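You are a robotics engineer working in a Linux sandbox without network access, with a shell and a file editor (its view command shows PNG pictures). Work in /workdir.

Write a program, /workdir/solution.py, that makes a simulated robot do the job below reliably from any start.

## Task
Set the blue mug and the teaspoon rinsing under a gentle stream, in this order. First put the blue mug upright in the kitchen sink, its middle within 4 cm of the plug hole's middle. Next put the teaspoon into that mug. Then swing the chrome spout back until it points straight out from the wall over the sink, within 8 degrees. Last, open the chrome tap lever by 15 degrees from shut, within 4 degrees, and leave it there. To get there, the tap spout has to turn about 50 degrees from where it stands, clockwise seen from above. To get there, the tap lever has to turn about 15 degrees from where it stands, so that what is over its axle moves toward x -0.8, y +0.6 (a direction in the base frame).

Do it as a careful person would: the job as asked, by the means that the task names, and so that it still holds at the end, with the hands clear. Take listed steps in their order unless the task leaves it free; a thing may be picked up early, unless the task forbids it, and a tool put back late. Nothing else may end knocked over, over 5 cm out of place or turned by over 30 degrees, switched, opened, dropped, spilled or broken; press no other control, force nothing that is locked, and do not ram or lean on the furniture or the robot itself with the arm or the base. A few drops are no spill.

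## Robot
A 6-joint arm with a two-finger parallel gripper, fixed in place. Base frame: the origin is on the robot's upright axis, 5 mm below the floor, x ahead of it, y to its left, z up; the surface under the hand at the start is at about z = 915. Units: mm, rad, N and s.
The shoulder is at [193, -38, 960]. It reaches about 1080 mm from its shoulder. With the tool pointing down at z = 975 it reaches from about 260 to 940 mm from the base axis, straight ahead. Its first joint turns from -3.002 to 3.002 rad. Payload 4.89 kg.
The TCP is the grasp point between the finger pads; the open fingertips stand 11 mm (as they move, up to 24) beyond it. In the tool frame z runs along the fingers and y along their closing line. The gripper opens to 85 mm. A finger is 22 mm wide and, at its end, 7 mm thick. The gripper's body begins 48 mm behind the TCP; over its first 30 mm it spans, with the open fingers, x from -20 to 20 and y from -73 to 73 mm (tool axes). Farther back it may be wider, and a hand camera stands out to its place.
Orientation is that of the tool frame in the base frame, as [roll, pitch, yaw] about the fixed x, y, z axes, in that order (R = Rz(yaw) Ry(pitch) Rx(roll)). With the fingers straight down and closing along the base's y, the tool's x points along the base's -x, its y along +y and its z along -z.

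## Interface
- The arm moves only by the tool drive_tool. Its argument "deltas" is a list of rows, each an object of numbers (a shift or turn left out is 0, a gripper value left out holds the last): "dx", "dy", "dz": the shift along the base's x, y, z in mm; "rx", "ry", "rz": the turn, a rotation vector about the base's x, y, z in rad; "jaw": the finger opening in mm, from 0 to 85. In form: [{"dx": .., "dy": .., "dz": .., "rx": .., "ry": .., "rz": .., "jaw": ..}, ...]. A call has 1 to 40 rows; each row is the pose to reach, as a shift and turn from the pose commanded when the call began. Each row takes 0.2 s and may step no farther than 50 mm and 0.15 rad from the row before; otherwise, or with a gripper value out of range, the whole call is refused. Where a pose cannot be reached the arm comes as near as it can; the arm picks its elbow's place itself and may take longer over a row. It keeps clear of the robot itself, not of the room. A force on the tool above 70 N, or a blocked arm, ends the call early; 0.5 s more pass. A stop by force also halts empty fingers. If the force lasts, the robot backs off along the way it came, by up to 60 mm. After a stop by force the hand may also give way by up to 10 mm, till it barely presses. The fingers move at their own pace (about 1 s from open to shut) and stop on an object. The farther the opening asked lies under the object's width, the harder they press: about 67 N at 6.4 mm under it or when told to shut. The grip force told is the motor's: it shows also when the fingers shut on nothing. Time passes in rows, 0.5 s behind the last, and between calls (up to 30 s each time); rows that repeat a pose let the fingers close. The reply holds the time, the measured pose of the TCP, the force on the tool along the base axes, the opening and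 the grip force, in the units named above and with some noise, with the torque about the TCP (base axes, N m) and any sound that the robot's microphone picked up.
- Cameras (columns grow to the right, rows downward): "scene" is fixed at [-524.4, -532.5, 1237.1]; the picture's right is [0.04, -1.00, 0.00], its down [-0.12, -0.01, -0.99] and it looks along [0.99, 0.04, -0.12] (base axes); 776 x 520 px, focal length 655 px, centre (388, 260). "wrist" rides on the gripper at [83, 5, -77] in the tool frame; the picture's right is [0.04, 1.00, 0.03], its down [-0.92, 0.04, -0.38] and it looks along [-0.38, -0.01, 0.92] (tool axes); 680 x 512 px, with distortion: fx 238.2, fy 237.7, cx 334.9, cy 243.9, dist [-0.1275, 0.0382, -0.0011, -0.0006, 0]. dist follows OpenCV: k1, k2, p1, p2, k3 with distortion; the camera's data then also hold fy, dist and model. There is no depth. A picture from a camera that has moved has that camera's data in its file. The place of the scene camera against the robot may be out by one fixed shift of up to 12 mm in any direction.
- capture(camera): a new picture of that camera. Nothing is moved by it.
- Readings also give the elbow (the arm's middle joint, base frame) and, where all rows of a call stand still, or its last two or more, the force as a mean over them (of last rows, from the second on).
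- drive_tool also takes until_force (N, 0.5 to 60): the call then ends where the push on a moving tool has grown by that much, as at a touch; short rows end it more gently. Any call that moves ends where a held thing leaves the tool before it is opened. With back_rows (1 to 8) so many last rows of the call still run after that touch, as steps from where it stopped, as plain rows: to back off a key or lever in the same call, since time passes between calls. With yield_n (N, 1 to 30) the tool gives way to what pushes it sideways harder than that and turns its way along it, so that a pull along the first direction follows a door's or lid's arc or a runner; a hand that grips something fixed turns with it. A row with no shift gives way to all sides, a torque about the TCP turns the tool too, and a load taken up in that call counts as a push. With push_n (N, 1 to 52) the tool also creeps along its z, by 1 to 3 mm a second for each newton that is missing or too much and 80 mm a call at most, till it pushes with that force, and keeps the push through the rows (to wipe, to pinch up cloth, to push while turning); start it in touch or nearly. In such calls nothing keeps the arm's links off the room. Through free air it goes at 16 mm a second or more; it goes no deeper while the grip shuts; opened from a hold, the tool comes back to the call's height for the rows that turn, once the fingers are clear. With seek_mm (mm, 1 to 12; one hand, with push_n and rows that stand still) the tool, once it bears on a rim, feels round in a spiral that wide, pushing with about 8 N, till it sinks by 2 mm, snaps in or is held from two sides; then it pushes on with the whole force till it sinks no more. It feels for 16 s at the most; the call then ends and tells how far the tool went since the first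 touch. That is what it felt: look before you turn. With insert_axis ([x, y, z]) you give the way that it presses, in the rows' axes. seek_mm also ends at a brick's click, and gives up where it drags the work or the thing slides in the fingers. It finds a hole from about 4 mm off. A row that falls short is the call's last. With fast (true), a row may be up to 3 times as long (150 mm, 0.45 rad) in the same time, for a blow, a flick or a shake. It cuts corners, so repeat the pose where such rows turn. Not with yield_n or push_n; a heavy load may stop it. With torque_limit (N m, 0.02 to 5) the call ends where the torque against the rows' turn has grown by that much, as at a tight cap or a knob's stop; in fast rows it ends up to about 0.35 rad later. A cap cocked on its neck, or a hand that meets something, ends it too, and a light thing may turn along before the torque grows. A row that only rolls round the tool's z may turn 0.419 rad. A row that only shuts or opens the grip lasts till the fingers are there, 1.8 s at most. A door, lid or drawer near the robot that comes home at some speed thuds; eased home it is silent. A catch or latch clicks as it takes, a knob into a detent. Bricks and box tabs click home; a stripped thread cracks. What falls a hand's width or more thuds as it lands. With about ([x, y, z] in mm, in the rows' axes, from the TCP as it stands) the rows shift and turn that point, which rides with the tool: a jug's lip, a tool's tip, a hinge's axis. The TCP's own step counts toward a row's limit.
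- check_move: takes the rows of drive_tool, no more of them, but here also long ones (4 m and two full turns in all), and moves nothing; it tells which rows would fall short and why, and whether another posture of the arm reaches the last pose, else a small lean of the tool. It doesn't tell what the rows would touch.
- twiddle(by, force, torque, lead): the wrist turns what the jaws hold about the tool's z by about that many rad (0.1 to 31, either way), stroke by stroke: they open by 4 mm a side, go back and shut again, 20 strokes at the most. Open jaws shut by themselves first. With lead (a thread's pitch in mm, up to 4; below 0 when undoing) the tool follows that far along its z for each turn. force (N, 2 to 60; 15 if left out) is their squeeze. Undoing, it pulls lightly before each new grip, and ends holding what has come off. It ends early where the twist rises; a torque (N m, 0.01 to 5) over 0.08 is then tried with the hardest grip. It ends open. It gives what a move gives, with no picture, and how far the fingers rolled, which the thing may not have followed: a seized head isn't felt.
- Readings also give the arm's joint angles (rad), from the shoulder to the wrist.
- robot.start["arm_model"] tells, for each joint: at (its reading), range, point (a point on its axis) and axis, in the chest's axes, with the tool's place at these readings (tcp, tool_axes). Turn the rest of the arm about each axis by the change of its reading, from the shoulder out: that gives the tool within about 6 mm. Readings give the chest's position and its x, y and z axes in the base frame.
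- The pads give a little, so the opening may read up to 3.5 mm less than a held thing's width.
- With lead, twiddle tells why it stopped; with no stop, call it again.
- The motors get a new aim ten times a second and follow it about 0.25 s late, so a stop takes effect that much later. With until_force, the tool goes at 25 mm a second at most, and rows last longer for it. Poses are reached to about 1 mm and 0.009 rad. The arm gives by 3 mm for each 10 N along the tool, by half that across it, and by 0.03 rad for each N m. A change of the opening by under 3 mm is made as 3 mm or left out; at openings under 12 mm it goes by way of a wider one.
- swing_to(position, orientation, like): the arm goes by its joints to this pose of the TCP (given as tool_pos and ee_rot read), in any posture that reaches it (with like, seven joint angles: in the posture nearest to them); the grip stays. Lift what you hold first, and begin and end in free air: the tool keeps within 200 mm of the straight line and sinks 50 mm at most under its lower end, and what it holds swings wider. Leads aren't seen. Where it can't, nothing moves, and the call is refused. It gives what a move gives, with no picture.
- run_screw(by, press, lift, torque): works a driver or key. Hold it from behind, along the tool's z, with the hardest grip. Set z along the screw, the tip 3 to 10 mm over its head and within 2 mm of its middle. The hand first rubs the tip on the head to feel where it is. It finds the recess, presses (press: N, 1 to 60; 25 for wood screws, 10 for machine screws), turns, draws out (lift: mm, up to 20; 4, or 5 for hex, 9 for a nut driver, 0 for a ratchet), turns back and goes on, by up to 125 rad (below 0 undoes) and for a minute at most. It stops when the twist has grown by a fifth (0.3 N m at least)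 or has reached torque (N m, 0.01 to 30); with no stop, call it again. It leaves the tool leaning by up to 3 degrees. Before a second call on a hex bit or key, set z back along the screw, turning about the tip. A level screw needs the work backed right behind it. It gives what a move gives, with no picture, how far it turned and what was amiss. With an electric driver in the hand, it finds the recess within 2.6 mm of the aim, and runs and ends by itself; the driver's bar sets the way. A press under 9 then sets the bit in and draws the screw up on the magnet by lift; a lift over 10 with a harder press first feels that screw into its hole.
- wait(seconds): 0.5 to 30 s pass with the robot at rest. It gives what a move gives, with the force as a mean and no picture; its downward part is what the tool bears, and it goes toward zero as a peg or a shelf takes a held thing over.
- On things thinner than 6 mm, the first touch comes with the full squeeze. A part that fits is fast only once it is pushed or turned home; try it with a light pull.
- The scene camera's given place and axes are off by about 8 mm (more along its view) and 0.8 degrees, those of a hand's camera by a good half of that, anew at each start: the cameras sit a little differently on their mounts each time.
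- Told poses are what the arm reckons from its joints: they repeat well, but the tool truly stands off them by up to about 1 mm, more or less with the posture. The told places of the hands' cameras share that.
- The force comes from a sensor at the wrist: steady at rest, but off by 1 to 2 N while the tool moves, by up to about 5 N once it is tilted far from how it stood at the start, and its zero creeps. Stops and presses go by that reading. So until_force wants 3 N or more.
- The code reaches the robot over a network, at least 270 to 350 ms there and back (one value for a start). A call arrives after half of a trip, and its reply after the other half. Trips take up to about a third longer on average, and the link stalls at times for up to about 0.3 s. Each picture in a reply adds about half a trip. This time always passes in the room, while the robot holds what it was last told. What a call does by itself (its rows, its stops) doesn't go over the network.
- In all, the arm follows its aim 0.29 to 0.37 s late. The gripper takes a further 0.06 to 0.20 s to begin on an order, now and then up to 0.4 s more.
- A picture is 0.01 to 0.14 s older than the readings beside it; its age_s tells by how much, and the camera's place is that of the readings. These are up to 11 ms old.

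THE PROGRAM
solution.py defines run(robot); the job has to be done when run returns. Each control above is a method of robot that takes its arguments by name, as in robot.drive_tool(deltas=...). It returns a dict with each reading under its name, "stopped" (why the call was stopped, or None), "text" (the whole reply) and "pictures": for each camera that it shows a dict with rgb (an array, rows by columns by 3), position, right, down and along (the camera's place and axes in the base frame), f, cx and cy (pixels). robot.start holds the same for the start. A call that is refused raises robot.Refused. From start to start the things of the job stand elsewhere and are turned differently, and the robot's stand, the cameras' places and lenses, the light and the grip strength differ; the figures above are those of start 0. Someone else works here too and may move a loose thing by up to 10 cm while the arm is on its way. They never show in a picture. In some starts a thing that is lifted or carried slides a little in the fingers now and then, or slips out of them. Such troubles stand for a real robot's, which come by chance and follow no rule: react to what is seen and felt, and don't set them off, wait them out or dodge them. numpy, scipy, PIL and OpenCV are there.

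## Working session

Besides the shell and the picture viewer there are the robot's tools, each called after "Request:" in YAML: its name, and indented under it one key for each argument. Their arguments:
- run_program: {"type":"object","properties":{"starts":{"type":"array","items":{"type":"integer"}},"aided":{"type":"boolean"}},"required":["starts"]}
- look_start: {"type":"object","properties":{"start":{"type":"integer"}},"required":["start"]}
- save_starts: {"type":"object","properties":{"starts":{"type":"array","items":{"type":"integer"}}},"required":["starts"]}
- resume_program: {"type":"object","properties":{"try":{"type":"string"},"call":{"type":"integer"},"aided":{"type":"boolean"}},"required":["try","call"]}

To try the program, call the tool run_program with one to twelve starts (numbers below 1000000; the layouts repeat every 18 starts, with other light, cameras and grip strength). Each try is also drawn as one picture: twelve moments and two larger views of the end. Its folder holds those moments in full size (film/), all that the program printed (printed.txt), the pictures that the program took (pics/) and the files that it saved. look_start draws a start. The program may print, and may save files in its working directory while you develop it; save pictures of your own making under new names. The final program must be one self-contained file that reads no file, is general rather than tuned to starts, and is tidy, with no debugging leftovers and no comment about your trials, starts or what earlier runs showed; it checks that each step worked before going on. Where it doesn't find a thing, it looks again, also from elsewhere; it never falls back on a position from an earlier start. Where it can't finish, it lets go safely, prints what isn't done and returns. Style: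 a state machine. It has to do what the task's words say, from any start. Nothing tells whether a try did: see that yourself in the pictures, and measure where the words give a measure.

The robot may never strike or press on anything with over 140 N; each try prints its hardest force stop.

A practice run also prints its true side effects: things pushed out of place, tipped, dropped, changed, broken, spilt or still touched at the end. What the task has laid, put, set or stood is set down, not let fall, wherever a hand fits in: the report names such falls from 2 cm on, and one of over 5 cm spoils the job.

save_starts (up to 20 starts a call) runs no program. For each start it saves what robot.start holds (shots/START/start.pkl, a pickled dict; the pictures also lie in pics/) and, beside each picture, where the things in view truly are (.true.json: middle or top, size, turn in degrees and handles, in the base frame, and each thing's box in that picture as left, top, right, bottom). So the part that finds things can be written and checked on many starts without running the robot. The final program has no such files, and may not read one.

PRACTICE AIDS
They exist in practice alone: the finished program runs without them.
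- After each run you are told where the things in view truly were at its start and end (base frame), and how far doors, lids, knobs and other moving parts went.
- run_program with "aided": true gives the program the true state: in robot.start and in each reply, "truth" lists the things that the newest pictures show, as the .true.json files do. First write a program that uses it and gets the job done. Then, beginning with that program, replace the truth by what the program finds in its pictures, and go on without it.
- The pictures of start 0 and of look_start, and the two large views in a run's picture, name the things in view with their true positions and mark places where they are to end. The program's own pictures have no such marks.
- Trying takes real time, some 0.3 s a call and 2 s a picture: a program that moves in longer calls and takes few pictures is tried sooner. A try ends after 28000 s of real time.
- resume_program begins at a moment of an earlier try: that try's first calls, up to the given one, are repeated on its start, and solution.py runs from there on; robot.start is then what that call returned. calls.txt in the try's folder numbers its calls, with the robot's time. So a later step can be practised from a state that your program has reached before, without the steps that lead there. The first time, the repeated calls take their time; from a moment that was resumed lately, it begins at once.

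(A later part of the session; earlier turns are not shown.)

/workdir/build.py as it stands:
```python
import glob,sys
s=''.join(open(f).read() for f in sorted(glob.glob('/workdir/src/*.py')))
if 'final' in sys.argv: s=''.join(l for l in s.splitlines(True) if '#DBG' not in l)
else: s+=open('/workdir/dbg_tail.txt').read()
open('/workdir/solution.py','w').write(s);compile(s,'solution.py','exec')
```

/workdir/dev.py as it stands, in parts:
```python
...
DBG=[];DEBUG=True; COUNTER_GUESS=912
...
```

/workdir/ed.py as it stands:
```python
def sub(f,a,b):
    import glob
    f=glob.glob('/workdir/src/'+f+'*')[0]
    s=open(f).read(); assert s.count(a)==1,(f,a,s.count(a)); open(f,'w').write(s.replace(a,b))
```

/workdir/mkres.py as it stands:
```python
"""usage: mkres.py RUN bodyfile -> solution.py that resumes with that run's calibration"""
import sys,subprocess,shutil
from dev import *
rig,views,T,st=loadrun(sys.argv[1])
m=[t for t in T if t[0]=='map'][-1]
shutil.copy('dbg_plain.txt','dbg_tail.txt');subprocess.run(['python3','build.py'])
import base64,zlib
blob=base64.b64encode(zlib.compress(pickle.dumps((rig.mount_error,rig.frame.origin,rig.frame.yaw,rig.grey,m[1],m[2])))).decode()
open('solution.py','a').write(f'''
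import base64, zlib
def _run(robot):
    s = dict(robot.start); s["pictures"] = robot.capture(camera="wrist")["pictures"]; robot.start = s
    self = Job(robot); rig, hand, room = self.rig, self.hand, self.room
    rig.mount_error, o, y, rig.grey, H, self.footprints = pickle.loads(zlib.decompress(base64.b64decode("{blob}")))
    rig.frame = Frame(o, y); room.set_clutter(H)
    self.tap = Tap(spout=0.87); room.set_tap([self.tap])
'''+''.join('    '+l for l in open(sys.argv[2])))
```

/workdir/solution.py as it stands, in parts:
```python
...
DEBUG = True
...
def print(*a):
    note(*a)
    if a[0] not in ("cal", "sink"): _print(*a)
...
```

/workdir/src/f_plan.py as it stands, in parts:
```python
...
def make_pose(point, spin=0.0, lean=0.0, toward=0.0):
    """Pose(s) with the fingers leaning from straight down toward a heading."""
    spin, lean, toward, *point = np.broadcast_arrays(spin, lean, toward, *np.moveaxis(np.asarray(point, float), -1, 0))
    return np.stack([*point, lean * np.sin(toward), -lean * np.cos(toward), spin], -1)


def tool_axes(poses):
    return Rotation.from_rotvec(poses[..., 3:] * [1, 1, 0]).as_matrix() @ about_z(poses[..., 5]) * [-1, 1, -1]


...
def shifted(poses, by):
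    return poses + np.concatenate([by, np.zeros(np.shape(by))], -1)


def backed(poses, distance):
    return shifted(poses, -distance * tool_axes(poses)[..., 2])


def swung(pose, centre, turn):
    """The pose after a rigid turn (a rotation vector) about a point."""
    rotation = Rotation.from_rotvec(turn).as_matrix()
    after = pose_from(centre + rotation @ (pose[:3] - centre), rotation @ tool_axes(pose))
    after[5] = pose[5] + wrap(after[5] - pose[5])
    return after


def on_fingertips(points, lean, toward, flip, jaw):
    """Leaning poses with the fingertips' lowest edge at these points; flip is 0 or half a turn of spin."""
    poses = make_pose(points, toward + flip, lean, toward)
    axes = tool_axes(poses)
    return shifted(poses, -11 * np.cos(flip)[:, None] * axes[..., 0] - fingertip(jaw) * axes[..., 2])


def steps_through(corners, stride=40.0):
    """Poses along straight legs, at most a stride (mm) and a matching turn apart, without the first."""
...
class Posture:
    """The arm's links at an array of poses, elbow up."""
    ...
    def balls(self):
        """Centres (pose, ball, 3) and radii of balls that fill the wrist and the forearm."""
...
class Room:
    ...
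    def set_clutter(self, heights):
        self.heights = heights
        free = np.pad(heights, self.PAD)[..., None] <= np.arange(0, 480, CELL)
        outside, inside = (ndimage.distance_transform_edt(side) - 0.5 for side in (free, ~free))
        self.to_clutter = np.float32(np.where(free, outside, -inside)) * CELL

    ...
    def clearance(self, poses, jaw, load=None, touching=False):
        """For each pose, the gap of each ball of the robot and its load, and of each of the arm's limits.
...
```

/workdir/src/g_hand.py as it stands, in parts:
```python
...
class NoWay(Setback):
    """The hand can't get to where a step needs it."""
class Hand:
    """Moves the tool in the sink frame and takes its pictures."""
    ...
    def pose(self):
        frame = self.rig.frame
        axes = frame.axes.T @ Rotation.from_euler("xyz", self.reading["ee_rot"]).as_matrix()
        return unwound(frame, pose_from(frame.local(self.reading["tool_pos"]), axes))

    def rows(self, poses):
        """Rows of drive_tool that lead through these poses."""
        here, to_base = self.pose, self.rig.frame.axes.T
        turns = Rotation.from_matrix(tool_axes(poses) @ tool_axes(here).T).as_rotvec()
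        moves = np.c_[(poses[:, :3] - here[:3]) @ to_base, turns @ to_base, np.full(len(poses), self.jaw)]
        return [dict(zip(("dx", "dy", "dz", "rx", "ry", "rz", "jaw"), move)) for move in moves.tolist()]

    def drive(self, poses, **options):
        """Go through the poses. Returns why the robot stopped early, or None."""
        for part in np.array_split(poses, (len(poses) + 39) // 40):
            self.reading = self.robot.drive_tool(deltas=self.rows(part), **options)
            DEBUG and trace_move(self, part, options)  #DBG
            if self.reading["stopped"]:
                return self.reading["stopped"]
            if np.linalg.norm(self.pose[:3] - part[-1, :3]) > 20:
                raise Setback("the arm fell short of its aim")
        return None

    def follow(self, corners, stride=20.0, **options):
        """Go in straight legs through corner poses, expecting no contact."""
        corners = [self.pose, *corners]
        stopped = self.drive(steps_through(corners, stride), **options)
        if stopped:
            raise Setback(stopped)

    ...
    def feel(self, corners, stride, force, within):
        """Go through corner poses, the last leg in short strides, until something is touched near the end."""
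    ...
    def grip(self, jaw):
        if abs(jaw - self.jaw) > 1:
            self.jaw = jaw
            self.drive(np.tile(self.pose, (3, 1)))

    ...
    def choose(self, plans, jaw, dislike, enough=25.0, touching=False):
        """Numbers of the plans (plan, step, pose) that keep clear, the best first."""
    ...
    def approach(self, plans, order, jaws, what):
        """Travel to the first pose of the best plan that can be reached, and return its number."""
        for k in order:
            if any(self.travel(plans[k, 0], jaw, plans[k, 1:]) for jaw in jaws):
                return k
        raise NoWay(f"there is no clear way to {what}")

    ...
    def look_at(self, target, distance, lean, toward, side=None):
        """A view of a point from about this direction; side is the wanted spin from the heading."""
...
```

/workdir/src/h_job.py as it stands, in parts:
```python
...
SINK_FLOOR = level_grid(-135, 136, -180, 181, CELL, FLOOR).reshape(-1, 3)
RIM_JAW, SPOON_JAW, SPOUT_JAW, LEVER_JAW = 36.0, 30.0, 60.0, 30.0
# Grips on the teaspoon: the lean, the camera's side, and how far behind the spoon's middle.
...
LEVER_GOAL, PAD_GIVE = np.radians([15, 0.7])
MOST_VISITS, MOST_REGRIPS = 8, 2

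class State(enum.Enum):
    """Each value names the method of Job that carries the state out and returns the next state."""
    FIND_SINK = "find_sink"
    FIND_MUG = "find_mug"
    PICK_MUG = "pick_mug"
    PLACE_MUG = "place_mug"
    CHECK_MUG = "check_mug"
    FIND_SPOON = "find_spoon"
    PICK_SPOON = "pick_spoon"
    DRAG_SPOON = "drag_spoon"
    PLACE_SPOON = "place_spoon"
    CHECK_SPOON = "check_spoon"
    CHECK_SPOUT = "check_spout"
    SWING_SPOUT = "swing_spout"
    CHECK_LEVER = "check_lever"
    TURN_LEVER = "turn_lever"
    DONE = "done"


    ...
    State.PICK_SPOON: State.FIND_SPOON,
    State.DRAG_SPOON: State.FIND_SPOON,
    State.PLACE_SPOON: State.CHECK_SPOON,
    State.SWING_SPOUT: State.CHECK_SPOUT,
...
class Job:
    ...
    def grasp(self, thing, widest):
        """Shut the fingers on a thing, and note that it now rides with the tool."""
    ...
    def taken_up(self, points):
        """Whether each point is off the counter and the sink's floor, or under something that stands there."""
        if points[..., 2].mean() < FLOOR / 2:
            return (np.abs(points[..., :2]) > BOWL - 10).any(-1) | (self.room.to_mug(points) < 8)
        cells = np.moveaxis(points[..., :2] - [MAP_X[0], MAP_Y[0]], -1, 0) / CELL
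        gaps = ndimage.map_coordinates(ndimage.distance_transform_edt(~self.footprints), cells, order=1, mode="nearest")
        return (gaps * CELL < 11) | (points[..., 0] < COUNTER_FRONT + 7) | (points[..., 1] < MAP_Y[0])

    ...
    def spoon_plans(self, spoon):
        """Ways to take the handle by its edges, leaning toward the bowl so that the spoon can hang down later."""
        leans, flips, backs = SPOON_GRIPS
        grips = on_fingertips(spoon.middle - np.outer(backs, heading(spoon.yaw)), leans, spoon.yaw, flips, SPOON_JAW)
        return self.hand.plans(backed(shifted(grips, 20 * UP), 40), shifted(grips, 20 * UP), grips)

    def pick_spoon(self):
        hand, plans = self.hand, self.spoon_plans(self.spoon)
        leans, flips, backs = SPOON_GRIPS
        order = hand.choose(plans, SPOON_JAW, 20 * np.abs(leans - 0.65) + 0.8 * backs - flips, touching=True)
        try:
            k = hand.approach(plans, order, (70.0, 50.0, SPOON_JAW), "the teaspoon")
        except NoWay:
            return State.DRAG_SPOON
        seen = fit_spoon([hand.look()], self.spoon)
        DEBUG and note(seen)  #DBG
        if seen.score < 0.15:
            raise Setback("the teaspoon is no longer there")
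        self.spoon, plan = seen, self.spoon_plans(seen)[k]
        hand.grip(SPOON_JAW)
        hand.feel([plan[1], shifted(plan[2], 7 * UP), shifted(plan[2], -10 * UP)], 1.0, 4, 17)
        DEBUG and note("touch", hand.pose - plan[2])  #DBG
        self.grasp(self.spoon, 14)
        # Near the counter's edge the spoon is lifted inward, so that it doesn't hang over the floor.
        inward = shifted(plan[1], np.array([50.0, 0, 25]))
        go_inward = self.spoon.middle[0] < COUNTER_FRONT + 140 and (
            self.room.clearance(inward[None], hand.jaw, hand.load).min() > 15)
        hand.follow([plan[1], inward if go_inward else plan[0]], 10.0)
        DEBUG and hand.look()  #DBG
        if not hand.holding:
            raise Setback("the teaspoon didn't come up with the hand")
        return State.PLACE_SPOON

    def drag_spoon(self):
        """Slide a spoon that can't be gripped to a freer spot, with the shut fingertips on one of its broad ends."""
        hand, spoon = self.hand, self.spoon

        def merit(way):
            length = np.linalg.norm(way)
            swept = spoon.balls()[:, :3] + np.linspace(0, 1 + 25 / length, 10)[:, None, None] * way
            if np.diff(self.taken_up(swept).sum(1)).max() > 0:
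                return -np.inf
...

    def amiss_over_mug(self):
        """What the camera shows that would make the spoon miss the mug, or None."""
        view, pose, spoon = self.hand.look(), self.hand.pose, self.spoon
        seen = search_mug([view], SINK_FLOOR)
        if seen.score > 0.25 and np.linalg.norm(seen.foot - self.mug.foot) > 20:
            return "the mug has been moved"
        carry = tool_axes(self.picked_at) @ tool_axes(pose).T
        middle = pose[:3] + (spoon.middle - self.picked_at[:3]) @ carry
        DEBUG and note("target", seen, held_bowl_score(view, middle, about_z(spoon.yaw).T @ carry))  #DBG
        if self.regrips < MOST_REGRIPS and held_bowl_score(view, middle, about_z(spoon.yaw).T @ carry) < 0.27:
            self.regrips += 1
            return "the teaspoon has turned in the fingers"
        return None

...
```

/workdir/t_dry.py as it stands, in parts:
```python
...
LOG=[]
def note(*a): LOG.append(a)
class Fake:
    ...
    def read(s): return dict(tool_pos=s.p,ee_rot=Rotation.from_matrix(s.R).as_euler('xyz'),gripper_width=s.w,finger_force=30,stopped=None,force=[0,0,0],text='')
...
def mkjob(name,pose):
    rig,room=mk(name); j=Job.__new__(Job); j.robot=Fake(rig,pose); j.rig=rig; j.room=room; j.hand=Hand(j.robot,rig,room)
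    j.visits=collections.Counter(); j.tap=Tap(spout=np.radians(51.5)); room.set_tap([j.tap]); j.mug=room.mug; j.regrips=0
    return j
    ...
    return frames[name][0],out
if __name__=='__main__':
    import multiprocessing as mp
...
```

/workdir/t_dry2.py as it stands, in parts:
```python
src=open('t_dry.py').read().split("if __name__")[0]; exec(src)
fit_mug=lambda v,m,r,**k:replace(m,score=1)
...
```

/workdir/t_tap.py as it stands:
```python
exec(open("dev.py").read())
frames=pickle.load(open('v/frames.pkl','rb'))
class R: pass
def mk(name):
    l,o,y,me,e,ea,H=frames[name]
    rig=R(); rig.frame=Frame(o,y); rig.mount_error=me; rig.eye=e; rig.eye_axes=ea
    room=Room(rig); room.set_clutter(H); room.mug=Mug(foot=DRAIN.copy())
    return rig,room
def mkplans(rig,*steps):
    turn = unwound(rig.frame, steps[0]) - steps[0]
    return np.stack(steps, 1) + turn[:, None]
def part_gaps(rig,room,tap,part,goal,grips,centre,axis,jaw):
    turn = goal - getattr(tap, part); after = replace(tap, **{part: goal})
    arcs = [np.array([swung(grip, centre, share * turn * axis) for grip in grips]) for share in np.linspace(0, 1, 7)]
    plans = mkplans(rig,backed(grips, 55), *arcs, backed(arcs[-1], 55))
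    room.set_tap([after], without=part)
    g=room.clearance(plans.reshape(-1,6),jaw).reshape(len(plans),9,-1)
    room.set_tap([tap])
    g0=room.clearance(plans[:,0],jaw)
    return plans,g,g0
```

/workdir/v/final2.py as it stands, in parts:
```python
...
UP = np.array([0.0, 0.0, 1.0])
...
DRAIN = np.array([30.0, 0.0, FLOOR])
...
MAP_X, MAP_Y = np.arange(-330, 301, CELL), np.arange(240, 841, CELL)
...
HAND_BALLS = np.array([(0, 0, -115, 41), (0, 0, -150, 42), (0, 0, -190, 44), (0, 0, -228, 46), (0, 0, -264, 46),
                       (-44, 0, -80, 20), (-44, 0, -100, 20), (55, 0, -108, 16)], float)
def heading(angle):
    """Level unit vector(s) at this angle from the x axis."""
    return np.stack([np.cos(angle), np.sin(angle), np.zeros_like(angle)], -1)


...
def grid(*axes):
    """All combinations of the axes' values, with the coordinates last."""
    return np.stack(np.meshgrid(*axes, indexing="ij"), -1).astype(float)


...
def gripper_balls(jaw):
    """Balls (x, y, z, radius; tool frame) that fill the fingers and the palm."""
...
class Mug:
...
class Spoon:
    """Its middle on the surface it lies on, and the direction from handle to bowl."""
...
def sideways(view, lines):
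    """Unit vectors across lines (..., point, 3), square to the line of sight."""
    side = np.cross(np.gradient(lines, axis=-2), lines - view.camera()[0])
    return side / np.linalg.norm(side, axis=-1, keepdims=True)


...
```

```bash
cd /workdir && python3 - <<'E'
from ed import sub
sub('g','''        turns = Rotation.from_matrix(tool_axes(poses) @ tool_axes(here).T).as_rotvec()
''','''        turns = Rotation.from_matrix(tool_axes(poses) @ tool_axes(here).T).as_rotvec()
        # Beyond half a turn, a rotation vector has to go on growing rather than flip over.
        for before, turn in zip(turns, turns[1:]):
            other_way = turn * (1 - 2 * np.pi / (np.linalg.norm(turn) + 1e-9))
            if np.linalg.norm(other_way - before) < np.linalg.norm(turn - before):
                turn[:] = other_way
''')
sub('g','''        for part in np.array_split(poses, (len(poses) + 39) // 40):
''','''        most_rows = 40 if np.ptp(poses[:, 5]) < 2 else 24
        for part in np.array_split(poses, (len(poses) - 1) // most_rows + 1):
''')
s=open('src/h_job.py').read()
a=s.index('    def drag_spoon(self):'); b=s.index('    def amiss_over_mug(')
s=s[:a]+'''    def freer_spot(self, turns):
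        """The shift, and the one of these turns, that slide the spoon to where its handle is easiest to grip."""
        spoon = self.spoon

        def merit(move):
            length, toward, turn = move
            stages = [Spoon(spoon.middle + share * length * heading(toward), spoon.yaw + min(share, 1) * turn)
                      for share in (*np.linspace(0, 1, 9), 1 + 20 / length)]
            if np.diff(self.taken_up(np.array([stage.balls()[:, :3] for stage in stages])).sum(1)).max() > 0:
                return -np.inf
            gaps = self.room.clearance(self.spoon_plans(stages[-2])[:, -1], SPOON_JAW, touching=True).min(1)
            return np.minimum(np.sort(gaps)[-6:], 30).mean() - 0.1 * length - 4 * abs(turn)

        move = max(grid([25, 50, 75, 100], np.radians(np.arange(0, 360, 20)), turns).reshape(-1, 3), key=merit)
        DEBUG and note("slide", move, merit(move))  #DBG
        if merit(move) == -np.inf:
            raise NoWay("there is no room to slide the teaspoon")
        return move[0] * heading(move[1]), move[2]

    def shift_spoon(self):
        """Pinch the spoon wherever the hand fits, and set it down at a freer spot.

        Toward its neck it lies higher, so there the hand may also lean sideways."""
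        hand, spoon = self.hand, self.spoon
        way, turn = self.freer_spot(np.radians([-50, -25, 0, 25, 50]))
        leans, ends, flips, sides, alongs = grid(np.radians([5, 20, 35, 50]), [0, np.pi], [0, np.pi],
                                                 np.radians([-20, -10, 0, 10, 20]), [-50, -20, 5]).reshape(-1, 5).T
        sides = sides * np.interp(alongs, [-50, 5], [0, 1])
        spots = spoon.middle + np.outer(alongs, heading(spoon.yaw))
        pinches = np.array([swung(pose, spot, side * heading(spoon.yaw)) for pose, spot, side in
                            zip(on_fingertips(spots, leans, spoon.yaw + ends, flips, PINCH_JAW), spots, sides)])
        theres = np.array([shifted(swung(pinch, spoon.middle, turn * UP), way) for pinch in pinches])
        plans = hand.plans(backed(shifted(pinches, 24 * UP), 35), shifted(pinches, 24 * UP), pinches,
                           (pinches + theres) / 2, theres, backed(shifted(theres, 24 * UP), 35))
        order = hand.choose(plans, PINCH_JAW, 10 * leans + 15 * np.abs(sides) - 0.05 * alongs, touching=True)
        try:
            plan = plans[hand.approach(plans, order, [PINCH_JAW], "the teaspoon")]
        except NoWay:
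            return State.DRAG_SPOON
        hand.feel([plan[1], shifted(plan[2], 14 * UP), shifted(plan[2], -10 * UP)], 1.0, 4, 24)
        DEBUG and note("touch", hand.pose - plan[2])  #DBG
        self.grasp(spoon, 14)
        here, there = hand.pose, plan[4] + hand.pose - plan[2]
        hand.follow([shifted(here, 5 * UP), shifted(there, 5 * UP), there], 6.0, until_force=15)
        hand.grip(PINCH_JAW)
        hand.load = None
        hand.follow(plan[-1:], 10.0)
        self.spoon_hint = spoon.middle + way
        return State.FIND_SPOON

    def drag_spoon(self):
        """Slide a spoon that can't be pinched, with the shut fingertips on one of its broad ends."""
        hand, spoon = self.hand, self.spoon
        way, _ = self.freer_spot([0.0])
        leans, towards, flips, alongs = grid(np.radians([5, 15, 30, 45]), np.radians(np.arange(0, 360, 20)),
                                             [0, np.pi], [-60, -50, 45]).reshape(-1, 4).T
        spots = spoon.middle + np.outer(alongs, heading(spoon.yaw)) + 4 * UP
        presses = on_fingertips(spots, leans, towards, flips, 0.0)
        plans = hand.plans(backed(presses, 50), shifted(presses, 12 * UP), presses, shifted(presses, way / 2),
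                           shifted(presses, way), backed(shifted(presses, way), 50))
        # The flat end of the handle holds best; the round bowl is favoured only on every third attempt.
        at_bowl = (alongs > 0) * (25 if self.visits[State.DRAG_SPOON] % 3 else -25)
        order = hand.choose(plans, 0.0, 20 * leans + at_bowl, touching=True)
        plan = plans[hand.approach(plans, order, [0.0], "the teaspoon")]
        hand.feel([plan[1], shifted(plan[2], -14 * UP)], 1.0, 4, 26)
        DEBUG and note("press", hand.pose - plan[2])  #DBG
        pressing = shifted(hand.pose, -3 * UP)
        hand.follow([pressing, pressing, shifted(pressing, way)], 5.0, until_force=25)
        hand.follow(plan[-1:], 10.0)
        self.spoon_hint = spoon.middle + way
        return State.FIND_SPOON

'''+s[b:]
s=s.replace('''        except NoWay:
            return State.DRAG_SPOON
        seen =''','''        except NoWay:
            return State.SHIFT_SPOON
        seen =''')
s=s.replace('''    DRAG_SPOON = "drag_spoon"
''','''    SHIFT_SPOON = "shift_spoon"
    DRAG_SPOON = "drag_spoon"
''').replace('''    State.DRAG_SPOON: State.FIND_SPOON,
''','''    State.SHIFT_SPOON: State.FIND_SPOON,
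    State.DRAG_SPOON: State.FIND_SPOON,
''').replace("MOST_VISITS, MOST_REGRIPS = 8, 2","MOST_VISITS, MOST_REGRIPS = 10, 2").replace("RIM_JAW, SPOON_JAW, SPOUT_JAW, LEVER_JAW = 36.0, 30.0, 60.0, 30.0","RIM_JAW, SPOON_JAW, PINCH_JAW, SPOUT_JAW, LEVER_JAW = 36.0, 30.0, 24.0, 60.0, 30.0")
open('src/h_job.py','w').write(s)
E
cat > v/body.txt <<'E'
self.mug = room.mug = Mug(DRAIN.copy(), handle=3.2)
self.spoon_hint = np.array([-240., 385, 0])
ck = robot._r.check_move
def check_move(**k):
    r = ck(**k)
    if "fall short" in r["text"]: note("CK", len(k["deltas"]), r["text"][:330].replace("\n", " "))
    return r
robot.check_move = check_move
state = State.FIND_SPOON
for _ in range(9):
    note("STATE", state.name)
    state = getattr(self, state.value)()
    if state is State.CHECK_SPOUT: break
E
python3 mkres.py 020_start7213 v/body.txt
```

```text
(no output)
```

Request:
resume_program:
  try: "019_start7213"
  call: 153

```text
start 7213: the program ran to its end; ended at 344 s after 55 calls; force stops 0; side effects: none; picture: runs/024_start7213/film.png
truly, at the start (base frame, mm): mug middle [506.0, 360.0, 951.0], turned 180.0 degrees; sink bowl inside top [701.0, -193.0, 734.0], turned -84.0 degrees; teaspoon middle [458.0, 123.0, 911.0], turned -24.0 degrees; tap spout middle [891.0, -233.0, 1176.0], turned to 50.0 degrees (shut 0.0, open 60.0); tap lever middle [941.0, -228.0, 975.0], turned to 0.0 degrees (shut 0.0, open 40.0)
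truly, at the end (base frame, mm): mug middle [712.0, -192.0, 781.0], turned -169.0 degrees; sink bowl inside top [701.0, -193.0, 734.0], turned -84.0 degrees; teaspoon middle [726.0, -196.0, 798.0], turned 56.0 degrees; tap spout middle [891.0, -233.0, 1176.0], turned to 50.0 degrees (shut 0.0, open 60.0); tap lever middle [941.0, -228.0, 975.0], turned to 0.0 degrees (shut 0.0, open 40.0); spray bottle middle [874.0, -519.0, 1038.0], turned -31.0 degrees; second spray bottle trigger middle [842.0, -500.0, 1129.0], turned to -0.0 degrees (shut 0.0, open 20.0); cereal bowl middle [563.0, -667.0, 938.0], turned -69.0 degrees
truly, parts that move: tap spout turns from 0 (shut) to 60 (open) degrees: 50 at the start, 50 to 50 on the way, 50 at the end; tap lever turns from 0 (shut) to 40 (open) degrees: 0 at the start, 0 to 0 on the way, 0 at the end; kettle switch turns from 0 (shut) to 14 (open) degrees: 0 at the start, 0 to 0 on the way, 0 at the end; kettle lid turns from 0 (shut) to 82 (open) degrees: -0 at the start, -0 to -0 on the way, -0 at the end; toaster browning dial turns from 0 (shut) to 250 (open) degrees: 100 at the start, 100 to 100 on the way, 100 at the end; second spray bottle trigger turns from 0 (shut) to 20 (open) degrees: -0 at the start, -0 to -0 on the way, -0 at the end
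```

```bash
cd /workdir && cat > n.sh <<'E'
#!/bin/bash
sed 's/Spoon(middle=/S/g; s/Mug(foot=/M/; s/STATE //; s/  */ /g; s/the force on the tool changed by as much as was asked.*//' runs/$1*/notes.txt | grep -v -e "jaw 85" -e "^ view" -e "choose [0-9]* 1260" | cut -c1-200
E
chmod +x n.sh; ./n.sh 024; sed -i 's/\[-240., 385, 0\]/[-247., 414, 0]/' v/body.txt; python3 mkres.py 020_start7212 v/body.txt
```

```text
FIND_SPOON
close S[-236. 387. 0.] yaw=5.76 score=0.32) S[-239.21 389.18 0. ] yaw=5.77 score=0.3)
PICK_SPOON
choose 0 40 -3.089
SHIFT_SPOON
slide [25. 4.89 0.87] 24.009
choose 10 240 25.219 25.219 [-217.54 349.38 79.84 0.36 0.04 0.35]
 mv t 243.5 3 [-222.38 303.32 112.48 0.17 -0.25 -0.97] jaw 24.0 24.3 0.1 [-0.4, 0.0, -0.6] 
 mv t 251.0 36 [-230.99 375.05 28.28 0.26 -0.24 -0.53] jaw 24.0 24.3 0.0 [0.2, -1.0, 0.0] stopped in row 22: 
touch [ 0.21 0. 5.21 -0. 0. 0. ]
 mv t 253.3 3 [-230.88 375.14 28.48 0.26 -0.25 -0.53] jaw 0.0 6.9 60.0 [0.1, -0.7, 0.2] 
 mv t 261.0 34 [-224.14 368.23 33.08 0.31 -0.1 -0.08] jaw 0.0 6.9 60.6 [-0.3, 0.3, -0.2] 
 mv t 268.5 33 [-218.68 361.65 28.38 0.35 0.04 0.34] jaw 0.0 6.9 60.5 [-0.2, -0.4, -1.2] 
 mv t 270.4 3 [-218.78 361.66 28.48 0.35 0.04 0.34] jaw 24.0 24.0 0.1 [-0.4, 0.1, -0.8] 
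FIND_SPOON
close S[-230.86 362.56 0. ] yaw=0.31 score=0.31) S[-232.66 365.07 0. ] yaw=0.33 score=0.24)
close S[-230.66 365.07 0. ] yaw=0.31 score=0.33) S[-225.11 367.23 0. ] yaw=0.28 score=0.24)
PICK_SPOON
choose 16 40 42.652 38.787 [-255.72 358.35 25.75 0.12 -0.42 -2.86]
 mv t 291.7 3 [-234.88 324.79 135.18 -0.3 0.04 -1.7 ] jaw 70.0 69.9 0.0 [0.5, -0.4, 0.3] 
S[-230.9 364.29 0. ] yaw=0.31 score=0.29)
 mv t 298.9 3 [-272.21 354.1 81.08 0.12 -0.42 -2.86] jaw 30.0 30.0 0.1 [0.1, -0.5, -0.4] 
 mv t 304.1 29 [-261.48 354.92 25.08 0.13 -0.42 -2.84] jaw 30.0 30.0 0.0 [-0.7, -1.1, 0.2] stopped in row 22: 
touch [-0.19 0.27 -0.67 -0. 0. -0.01]
 mv t 306.4 3 [-261.38 354.91 25.68 0.13 -0.42 -2.84] jaw 0.0 7.5 61.6 [0.2, -0.6, 2.4] 
 mv t 308.9 8 [-277.62 349.32 81.08 0.13 -0.41 -2.83] jaw 0.0 7.5 61.2 [0.5, -0.5, -0.4] 
PLACE_SPOON
choose 35 72 21.849 21.849 [ 31.02 1.41 -63.81 -0.63 0.63 -2.36]
 mv t 315.9 25 [ 25.22 -5. 146.48 -0.63 0.63 -2.36] jaw 0.0 7.5 62.4 [1.4, 0.5, 0.9] 
 mv t 317.8 5 [24.55 -4.63 56.38 -0.63 0.63 -2.36] jaw 0.0 7.5 61.6 [2.1, 0.6, 0.9] 
target M[ 28.91 -0.15 -170. ] radius=38.59 height=93.05 handle=3.14 score=0.46) 0.343
 mv t 325.6 37 [ 31.26 1.12 -62.12 -0.63 0.63 -2.36] jaw 0.0 7.5 61.6 [1.9, 0.2, 1.4] stopped in row 32: 
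spoon down [ 0.24 -0.28 1.69 0. -0. 0. ]
 mv t 327.5 3 [ 31.26 1.12 -62.02 -0.63 0.63 -2.36] jaw 30.0 30.0 0.0 [2.0, 0.5, 1.2] 
CHECK_SPOON
M[ 29.01 0.88 -170. ] radius=37.95 height=90.7 handle=3.21 score=0.43)
bottom 1.914
```

Request:
resume_program:
  try: "020_start7212"
  call: 195

```text
start 7212: the program ran to its end; ended at 342 s after 34 calls; force stops 0; side effects: none; picture: runs/025_start7212/film.png
truly, at the start (base frame, mm): mug middle [658.0, 256.0, 962.0], turned 10.0 degrees; sink bowl inside top [679.0, -224.0, 745.0], turned -92.0 degrees; teaspoon middle [447.0, 201.0, 922.0], turned -177.0 degrees; tap spout middle [862.0, -290.0, 1187.0], turned to 50.0 degrees (shut 0.0, open 60.0); tap lever middle [912.0, -292.0, 987.0], turned to 0.0 degrees (shut 0.0, open 40.0); energy drink can middle [590.0, 100.0, 976.0], turned 9.0 degrees
truly, at the end (base frame, mm): mug middle [727.0, -219.0, 792.0], turned 11.0 degrees; sink bowl inside top [679.0, -224.0, 745.0], turned -92.0 degrees; teaspoon middle [709.0, -230.0, 809.0], turned 86.0 degrees; tap spout middle [862.0, -290.0, 1187.0], turned to 50.0 degrees (shut 0.0, open 60.0); tap lever middle [912.0, -292.0, 987.0], turned to 0.0 degrees (shut 0.0, open 40.0); plug middle [919.0, -35.0, 931.0], turned -89.0 degrees; energy drink can middle [590.0, 100.0, 976.0], turned 9.0 degrees; paperback middle [789.0, 126.0, 1004.0], turned -108.0 degrees; cereal bowl middle [441.0, -665.0, 949.0], turned -92.0 degrees
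truly, parts that move: tap spout turns from 0 (shut) to 60 (open) degrees: 50 at the start, 50 to 50 on the way, 50 at the end; tap lever turns from 0 (shut) to 40 (open) degrees: 0 at the start, 0 to 0 on the way, 0 at the end; toaster lever slides from 0 (shut) to 76 (open) mm: -0 at the start, -0 to -0 on the way, -0 at the end; kettle lid turns from 0 (shut) to 82 (open) degrees: -0 at the start, -0 to -0 on the way, -0 at the end
```

```bash
cd /workdir && ./n.sh 025
```

```text
FIND_SPOON
close S[-247. 412. 0.] yaw=3.19 score=0.32) S[-247.24 410.15 0. ] yaw=3.15 score=0.3)
PICK_SPOON
choose 15 40 44.938 27.925 [-213.12 410.37 25.67 -0. 0.52 0.01]
 mv t 281.6 3 [-341.48 429.57 106.54 0.16 -0.25 2.69] jaw 70.0 69.9 0.0 [0.2, 0.0, 1.3] 
S[-248.12 414.63 0. ] yaw=3.24 score=0.45)
 mv t 292.5 3 [-193.57 409.87 80.34 0. 0.53 0.01] jaw 30.0 30.0 0.1 [-0.2, -0.9, -0.4] 
 mv t 298.0 31 [-213.8 418.65 25.54 -0.05 0.52 0.1 ] jaw 30.0 30.0 0.0 [-0.6, -0.8, 0.2] stopped in row 23: 
touch [ 0.38 0.59 -0.12 0. 0. -0. ]
 mv t 300.3 3 [-213.69 418.35 26.14 -0.05 0.52 0.1 ] jaw 0.0 8.0 63.0 [-0.3, -0.6, 0.9] 
 mv t 302.9 8 [-164.47 418.52 70.04 -0.06 0.52 0.1 ] jaw 0.0 8.0 63.0 [-0.1, -1.2, -0.9] 
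PLACE_SPOON
choose 45 72 26.409 26.4 [ 30.24 1.5 -61.03 -0.8 -0. -1.57]
 mv t 312.9 40 [ 30.18 -7.76 148.44 -0.8 -0. -1.57] jaw 0.0 7.6 62.0 [-0.3, -2.3, -0.3] 
 mv t 314.8 5 [30.86 -7.13 58.94 -0.81 0. -1.58] jaw 0.0 7.6 63.2 [-0.1, -2.5, -0.7] 
target M[ 31.33 0.07 -170. ] radius=39.5 height=89.92 handle=0.21 score=0.18) 0.509
 mv t 323.1 36 [ 29.94 1.74 -65.06 -0.81 0. -1.58] jaw 0.0 7.6 62.4 [0.1, -2.3, 0.3] stopped in row 35: 
spoon down [-0.3 0.24 -4.03 -0. 0. -0. ]
 mv t 325.1 3 [ 29.94 1.74 -65.06 -0.81 0. -1.58] jaw 30.0 30.0 0.1 [0.0, -2.1, -0.5] 
CHECK_SPOON
M[ 30.6 0.96 -170. ] radius=37.76 height=89.75 handle=0.28 score=0.47)
bottom 1.381
```

```bash
cd /workdir && cat > t_fuzz.py <<'E'
src=open('t_dry.py').read().split("if __name__")[0]; exec(src)
import sys
Job.amiss_over_mug=lambda s:None
CUR={}
fit_mug=lambda v,m,r,**k:replace(m,score=1)
def fit_spoon(v,s): return replace(CUR['spoon'],score=1)
_travel=Hand.travel
def travel(self,*a,**k):
    CUR['tr']=True; CUR['from']=self.pose[:3]; CUR['to']=a[0][:3]
    try: return _travel(self,*a,**k)
    finally: CUR['tr']=False
Hand.travel=travel
def trace_move(hand,part,options):
    poses=steps_through([CUR['last'],*part],6.0); CUR['last']=part[-1]
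    balls=np.vstack([gripper_balls(hand.jaw),HAND_BALLS,np.r_[hand.rig.eye-12*hand.rig.eye_axes[2],24]]+([] if hand.load is None else [hand.load]))
    P=Posture(hand.rig.frame,poses); ac,ar=P.balls()
    c=np.concatenate([poses[:,None,:3]+balls[:,:3]@tool_axes(poses).swapaxes(1,2),ac],1); r=np.r_[balls[:,3],ar]
    g=np.inf
    for x,y,R_,h in CUR['cyl']:
        a=np.hypot(c[...,0]-x,c[...,1]-y)-R_; b=c[...,2]-h
        g=np.minimum(g,np.hypot(np.maximum(a,0),np.maximum(b,0))+np.minimum(np.maximum(a,b),0)-r)
    key='travel' if CUR['tr'] else 'work'
    if g.min()<CUR[key][0]: CUR[key]=(round(g.min()),CUR['st'])
    CUR['roll']=max(CUR['roll'],np.abs(P.roll).max())
def work(seed):
    rng=np.random.default_rng(seed); name=names[seed%len(names)]
    j=mkjob(name,make_pose([-190,350,340])); j.robot.hold=5.; out=[]
    H=frames[name][-1].copy(); cells=grid(MAP_X, MAP_Y, [0])[:, :, 0]
    def free(p,r): return not (H[np.linalg.norm(cells[...,:2]-p[:2],axis=-1)<r]>0).any()
    for _ in range(999):
        sp=Spoon(np.array([rng.uniform(-270,60),rng.uniform(300,470),0]),rng.uniform(0,6.28))
        if all(free(b,b[3]+8) and b[0]>-305 and b[1]>275 for b in sp.balls()): break
    for _ in range(999):
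        mug=Mug(np.array([rng.uniform(-230,30),rng.uniform(340,600),0]),handle=rng.uniform(0,6.3))
        if all(free(b,28) for b in mug.balls()[::4]) and np.linalg.norm(sp.balls()[:,:2]-mug.foot[:2],axis=1).min()>90: break
    cyl=[]
    for _ in range(300):
        near=(sp.middle,mug.foot)[len(cyl)%2]; p=near+rng.uniform(60,170)*heading(rng.uniform(0,6.3)); r,h=rng.uniform(30,50),rng.uniform(90,190)
        if p[0]>-280 and p[1]>275+r and free(p,r+10) and np.linalg.norm(sp.balls()[:,:2]-p[:2],axis=1).min()>r+25 and np.linalg.norm(mug.balls()[:,:2]-p[:2],axis=1).min()>r+40:
            cyl.append((p[0],p[1],r,h)); H[np.linalg.norm(cells[...,:2]-p[:2],axis=-1)<r]=h
            if len(cyl)==2: break
    if not cyl: cyl=[(0,2000,1,1)]
    CUR.update(cyl=cyl,travel=(99,''),work=(99,''),roll=0,tr=False,last=j.hand.pose,spoon=sp)
    j.room.set_clutter(H); j.footprints=H>0; j.mug=j.room.mug=mug
    def step(f,n):
        CUR['st']=n
        try: r=f()
        except Setback as e: out.append(f'FAIL {n} {e}'); return None
        return r
    t=time.time()
    step(j.pick_mug,'pm') and step(j.place_mug,'plm')
    j.hand.load=None; j.mug=j.room.mug=Mug(DRAIN.copy(),handle=rng.uniform(0,6.3))
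    st=State.FIND_SPOON
    for _ in range(16):
        j.visits[st]+=1
        if st is State.FIND_SPOON:
            s=CUR['spoon']
            if not step(lambda:[j.hand.look_at(s.middle,200,.3,t) for t in (2,.6,-.3,-1.7)[:2+2*(seed%2)]],'look'): break
            j.spoon=Spoon(s.middle+np.r_[rng.normal(0,2,2),0],s.yaw+rng.normal(0,.04)); st=State.PICK_SPOON; continue
        LOG.clear(); was=st; st=step(getattr(j,st.value),st.name)
        if was in(State.SHIFT_SPOON,State.DRAG_SPOON) and st is State.FIND_SPOON:
            m=[l for l in LOG if l[0]=='slide'][-1][1]; s=CUR['spoon']; CUR['spoon']=Spoon(s.middle+m[0]*heading(m[1]),s.yaw+m[2]); out.append(was.name[:5])
        if st in (None,State.CHECK_SPOON): break
    else: out.append('FAIL loop')
    return seed,CUR['travel'],CUR['work'],round(CUR['roll'],2),round(time.time()-t),sp.middle[:2].round(),round(np.degrees(sp.yaw)),out
names=[n for n in frames if n[:3]=='009']
if __name__=='__main__':
    import multiprocessing as mp
    with mp.Pool(2) as p: Rs=p.map(work,range(int(sys.argv[1]),int(sys.argv[2])),1)
    for r in Rs:
        if r[1][0]<8 or r[2][0]<2 or r[3]>3.03 or any('FAIL' in o for o in r[-1]) or len(r[-1])>1: print(*r)
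    print(len(Rs),'shift',sum('SHIFT' in r[-1] for r in Rs),'drag',sum('DRAG_' in r[-1] for r in Rs),'fail',sum(any('FAIL' in o for o in r[-1]) for r in Rs),np.percentile([r[1][0] for r in Rs],[0,5,25,50]))
E
time OMP_NUM_THREADS=1 python3 t_fuzz.py 0 200
```

```text
5 (29, 'look') (44, 'pm') 2.96 1 [ -4. 437.] 185 ['FAIL DRAG_SPOON there is no clear way to the teaspoon']
8 (24, 'plm') (25, 'pm') 2.95 1 [-162.  468.] 115 ['FAIL DRAG_SPOON there is no clear way to the teaspoon']
15 (25, 'PLACE_SPOON') (-9, 'PLACE_SPOON') 2.41 2 [-41. 439.] 124 ['SHIFT']
44 (7, 'PICK_SPOON') (12, 'PICK_SPOON') 2.1 1 [-230.  344.] 146 []
46 (6, 'PICK_SPOON') (4, 'PICK_SPOON') 2.73 1 [-65. 459.] 31 []
63 (4, 'PICK_SPOON') (5, 'PICK_SPOON') 2.08 1 [-85. 469.] 71 []
67 (24, 'PLACE_SPOON') (-3, 'SHIFT_SPOON') 1.24 2 [-133.  322.] 185 ['SHIFT']
72 (7, 'plm') (44, 'pm') 1.2 3 [-232.  422.] 112 []
74 (32, 'look') (40, 'pm') 1.53 1 [-13. 387.] 346 ['FAIL DRAG_SPOON there is no clear way to the teaspoon']
76 (3, 'PICK_SPOON') (6, 'PICK_SPOON') 2.92 3 [ -4. 468.] 246 ['DRAG_', 'DRAG_']
91 (29, 'look') (31, 'pm') 1.5 1 [-170.  364.] 281 ['FAIL DRAG_SPOON there is no clear way to the teaspoon']
103 (28, 'look') (40, 'pm') 1.38 1 [-175.  412.] 252 ['FAIL DRAG_SPOON there is no clear way to the teaspoon']
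113 (2, 'PICK_SPOON') (6, 'PICK_SPOON') 2.84 1 [-106.  329.] 16 []
115 (5, 'PICK_SPOON') (6, 'PICK_SPOON') 1.78 1 [-119.  322.] 155 []
127 (19, 'plm') (16, 'DRAG_SPOON') 1.85 2 [ 30. 354.] 211 ['DRAG_', 'SHIFT']
131 (26, 'PLACE_SPOON') (-1, 'SHIFT_SPOON') 1.78 2 [-57. 402.] 192 ['SHIFT']
141 (3, 'PICK_SPOON') (-1, 'PICK_SPOON') 1.91 1 [-27. 470.] 1 []
159 (6, 'PLACE_SPOON') (4, 'PICK_SPOON') 2.06 3 [ -3. 398.] 130 ['DRAG_']
169 (7, 'PICK_SPOON') (10, 'PICK_SPOON') 1.64 1 [-113.  430.] 166 []
171 (2, 'PICK_SPOON') (2, 'PICK_SPOON') 1.75 1 [-236.  429.] 195 []
175 (15, 'plm') (31, 'PICK_SPOON') 1.87 4 [-163.  421.] 279 ['DRAG_', 'SHIFT', 'SHIFT']
181 (19, 'SHIFT_SPOON') (-6, 'PLACE_SPOON') 2.56 1 [-11. 400.] 162 ['SHIFT']
199 (29, 'plm') (29, 'pm') 2.66 1 [-226.  393.] 359 ['FAIL DRAG_SPOON there is no room to slide the teaspoon']
200 shift 58 drag 12 fail 6 [ 2.  7. 15. 23.]
real	3m11.935s
user	5m44.754s
sys	0m12.983s
```

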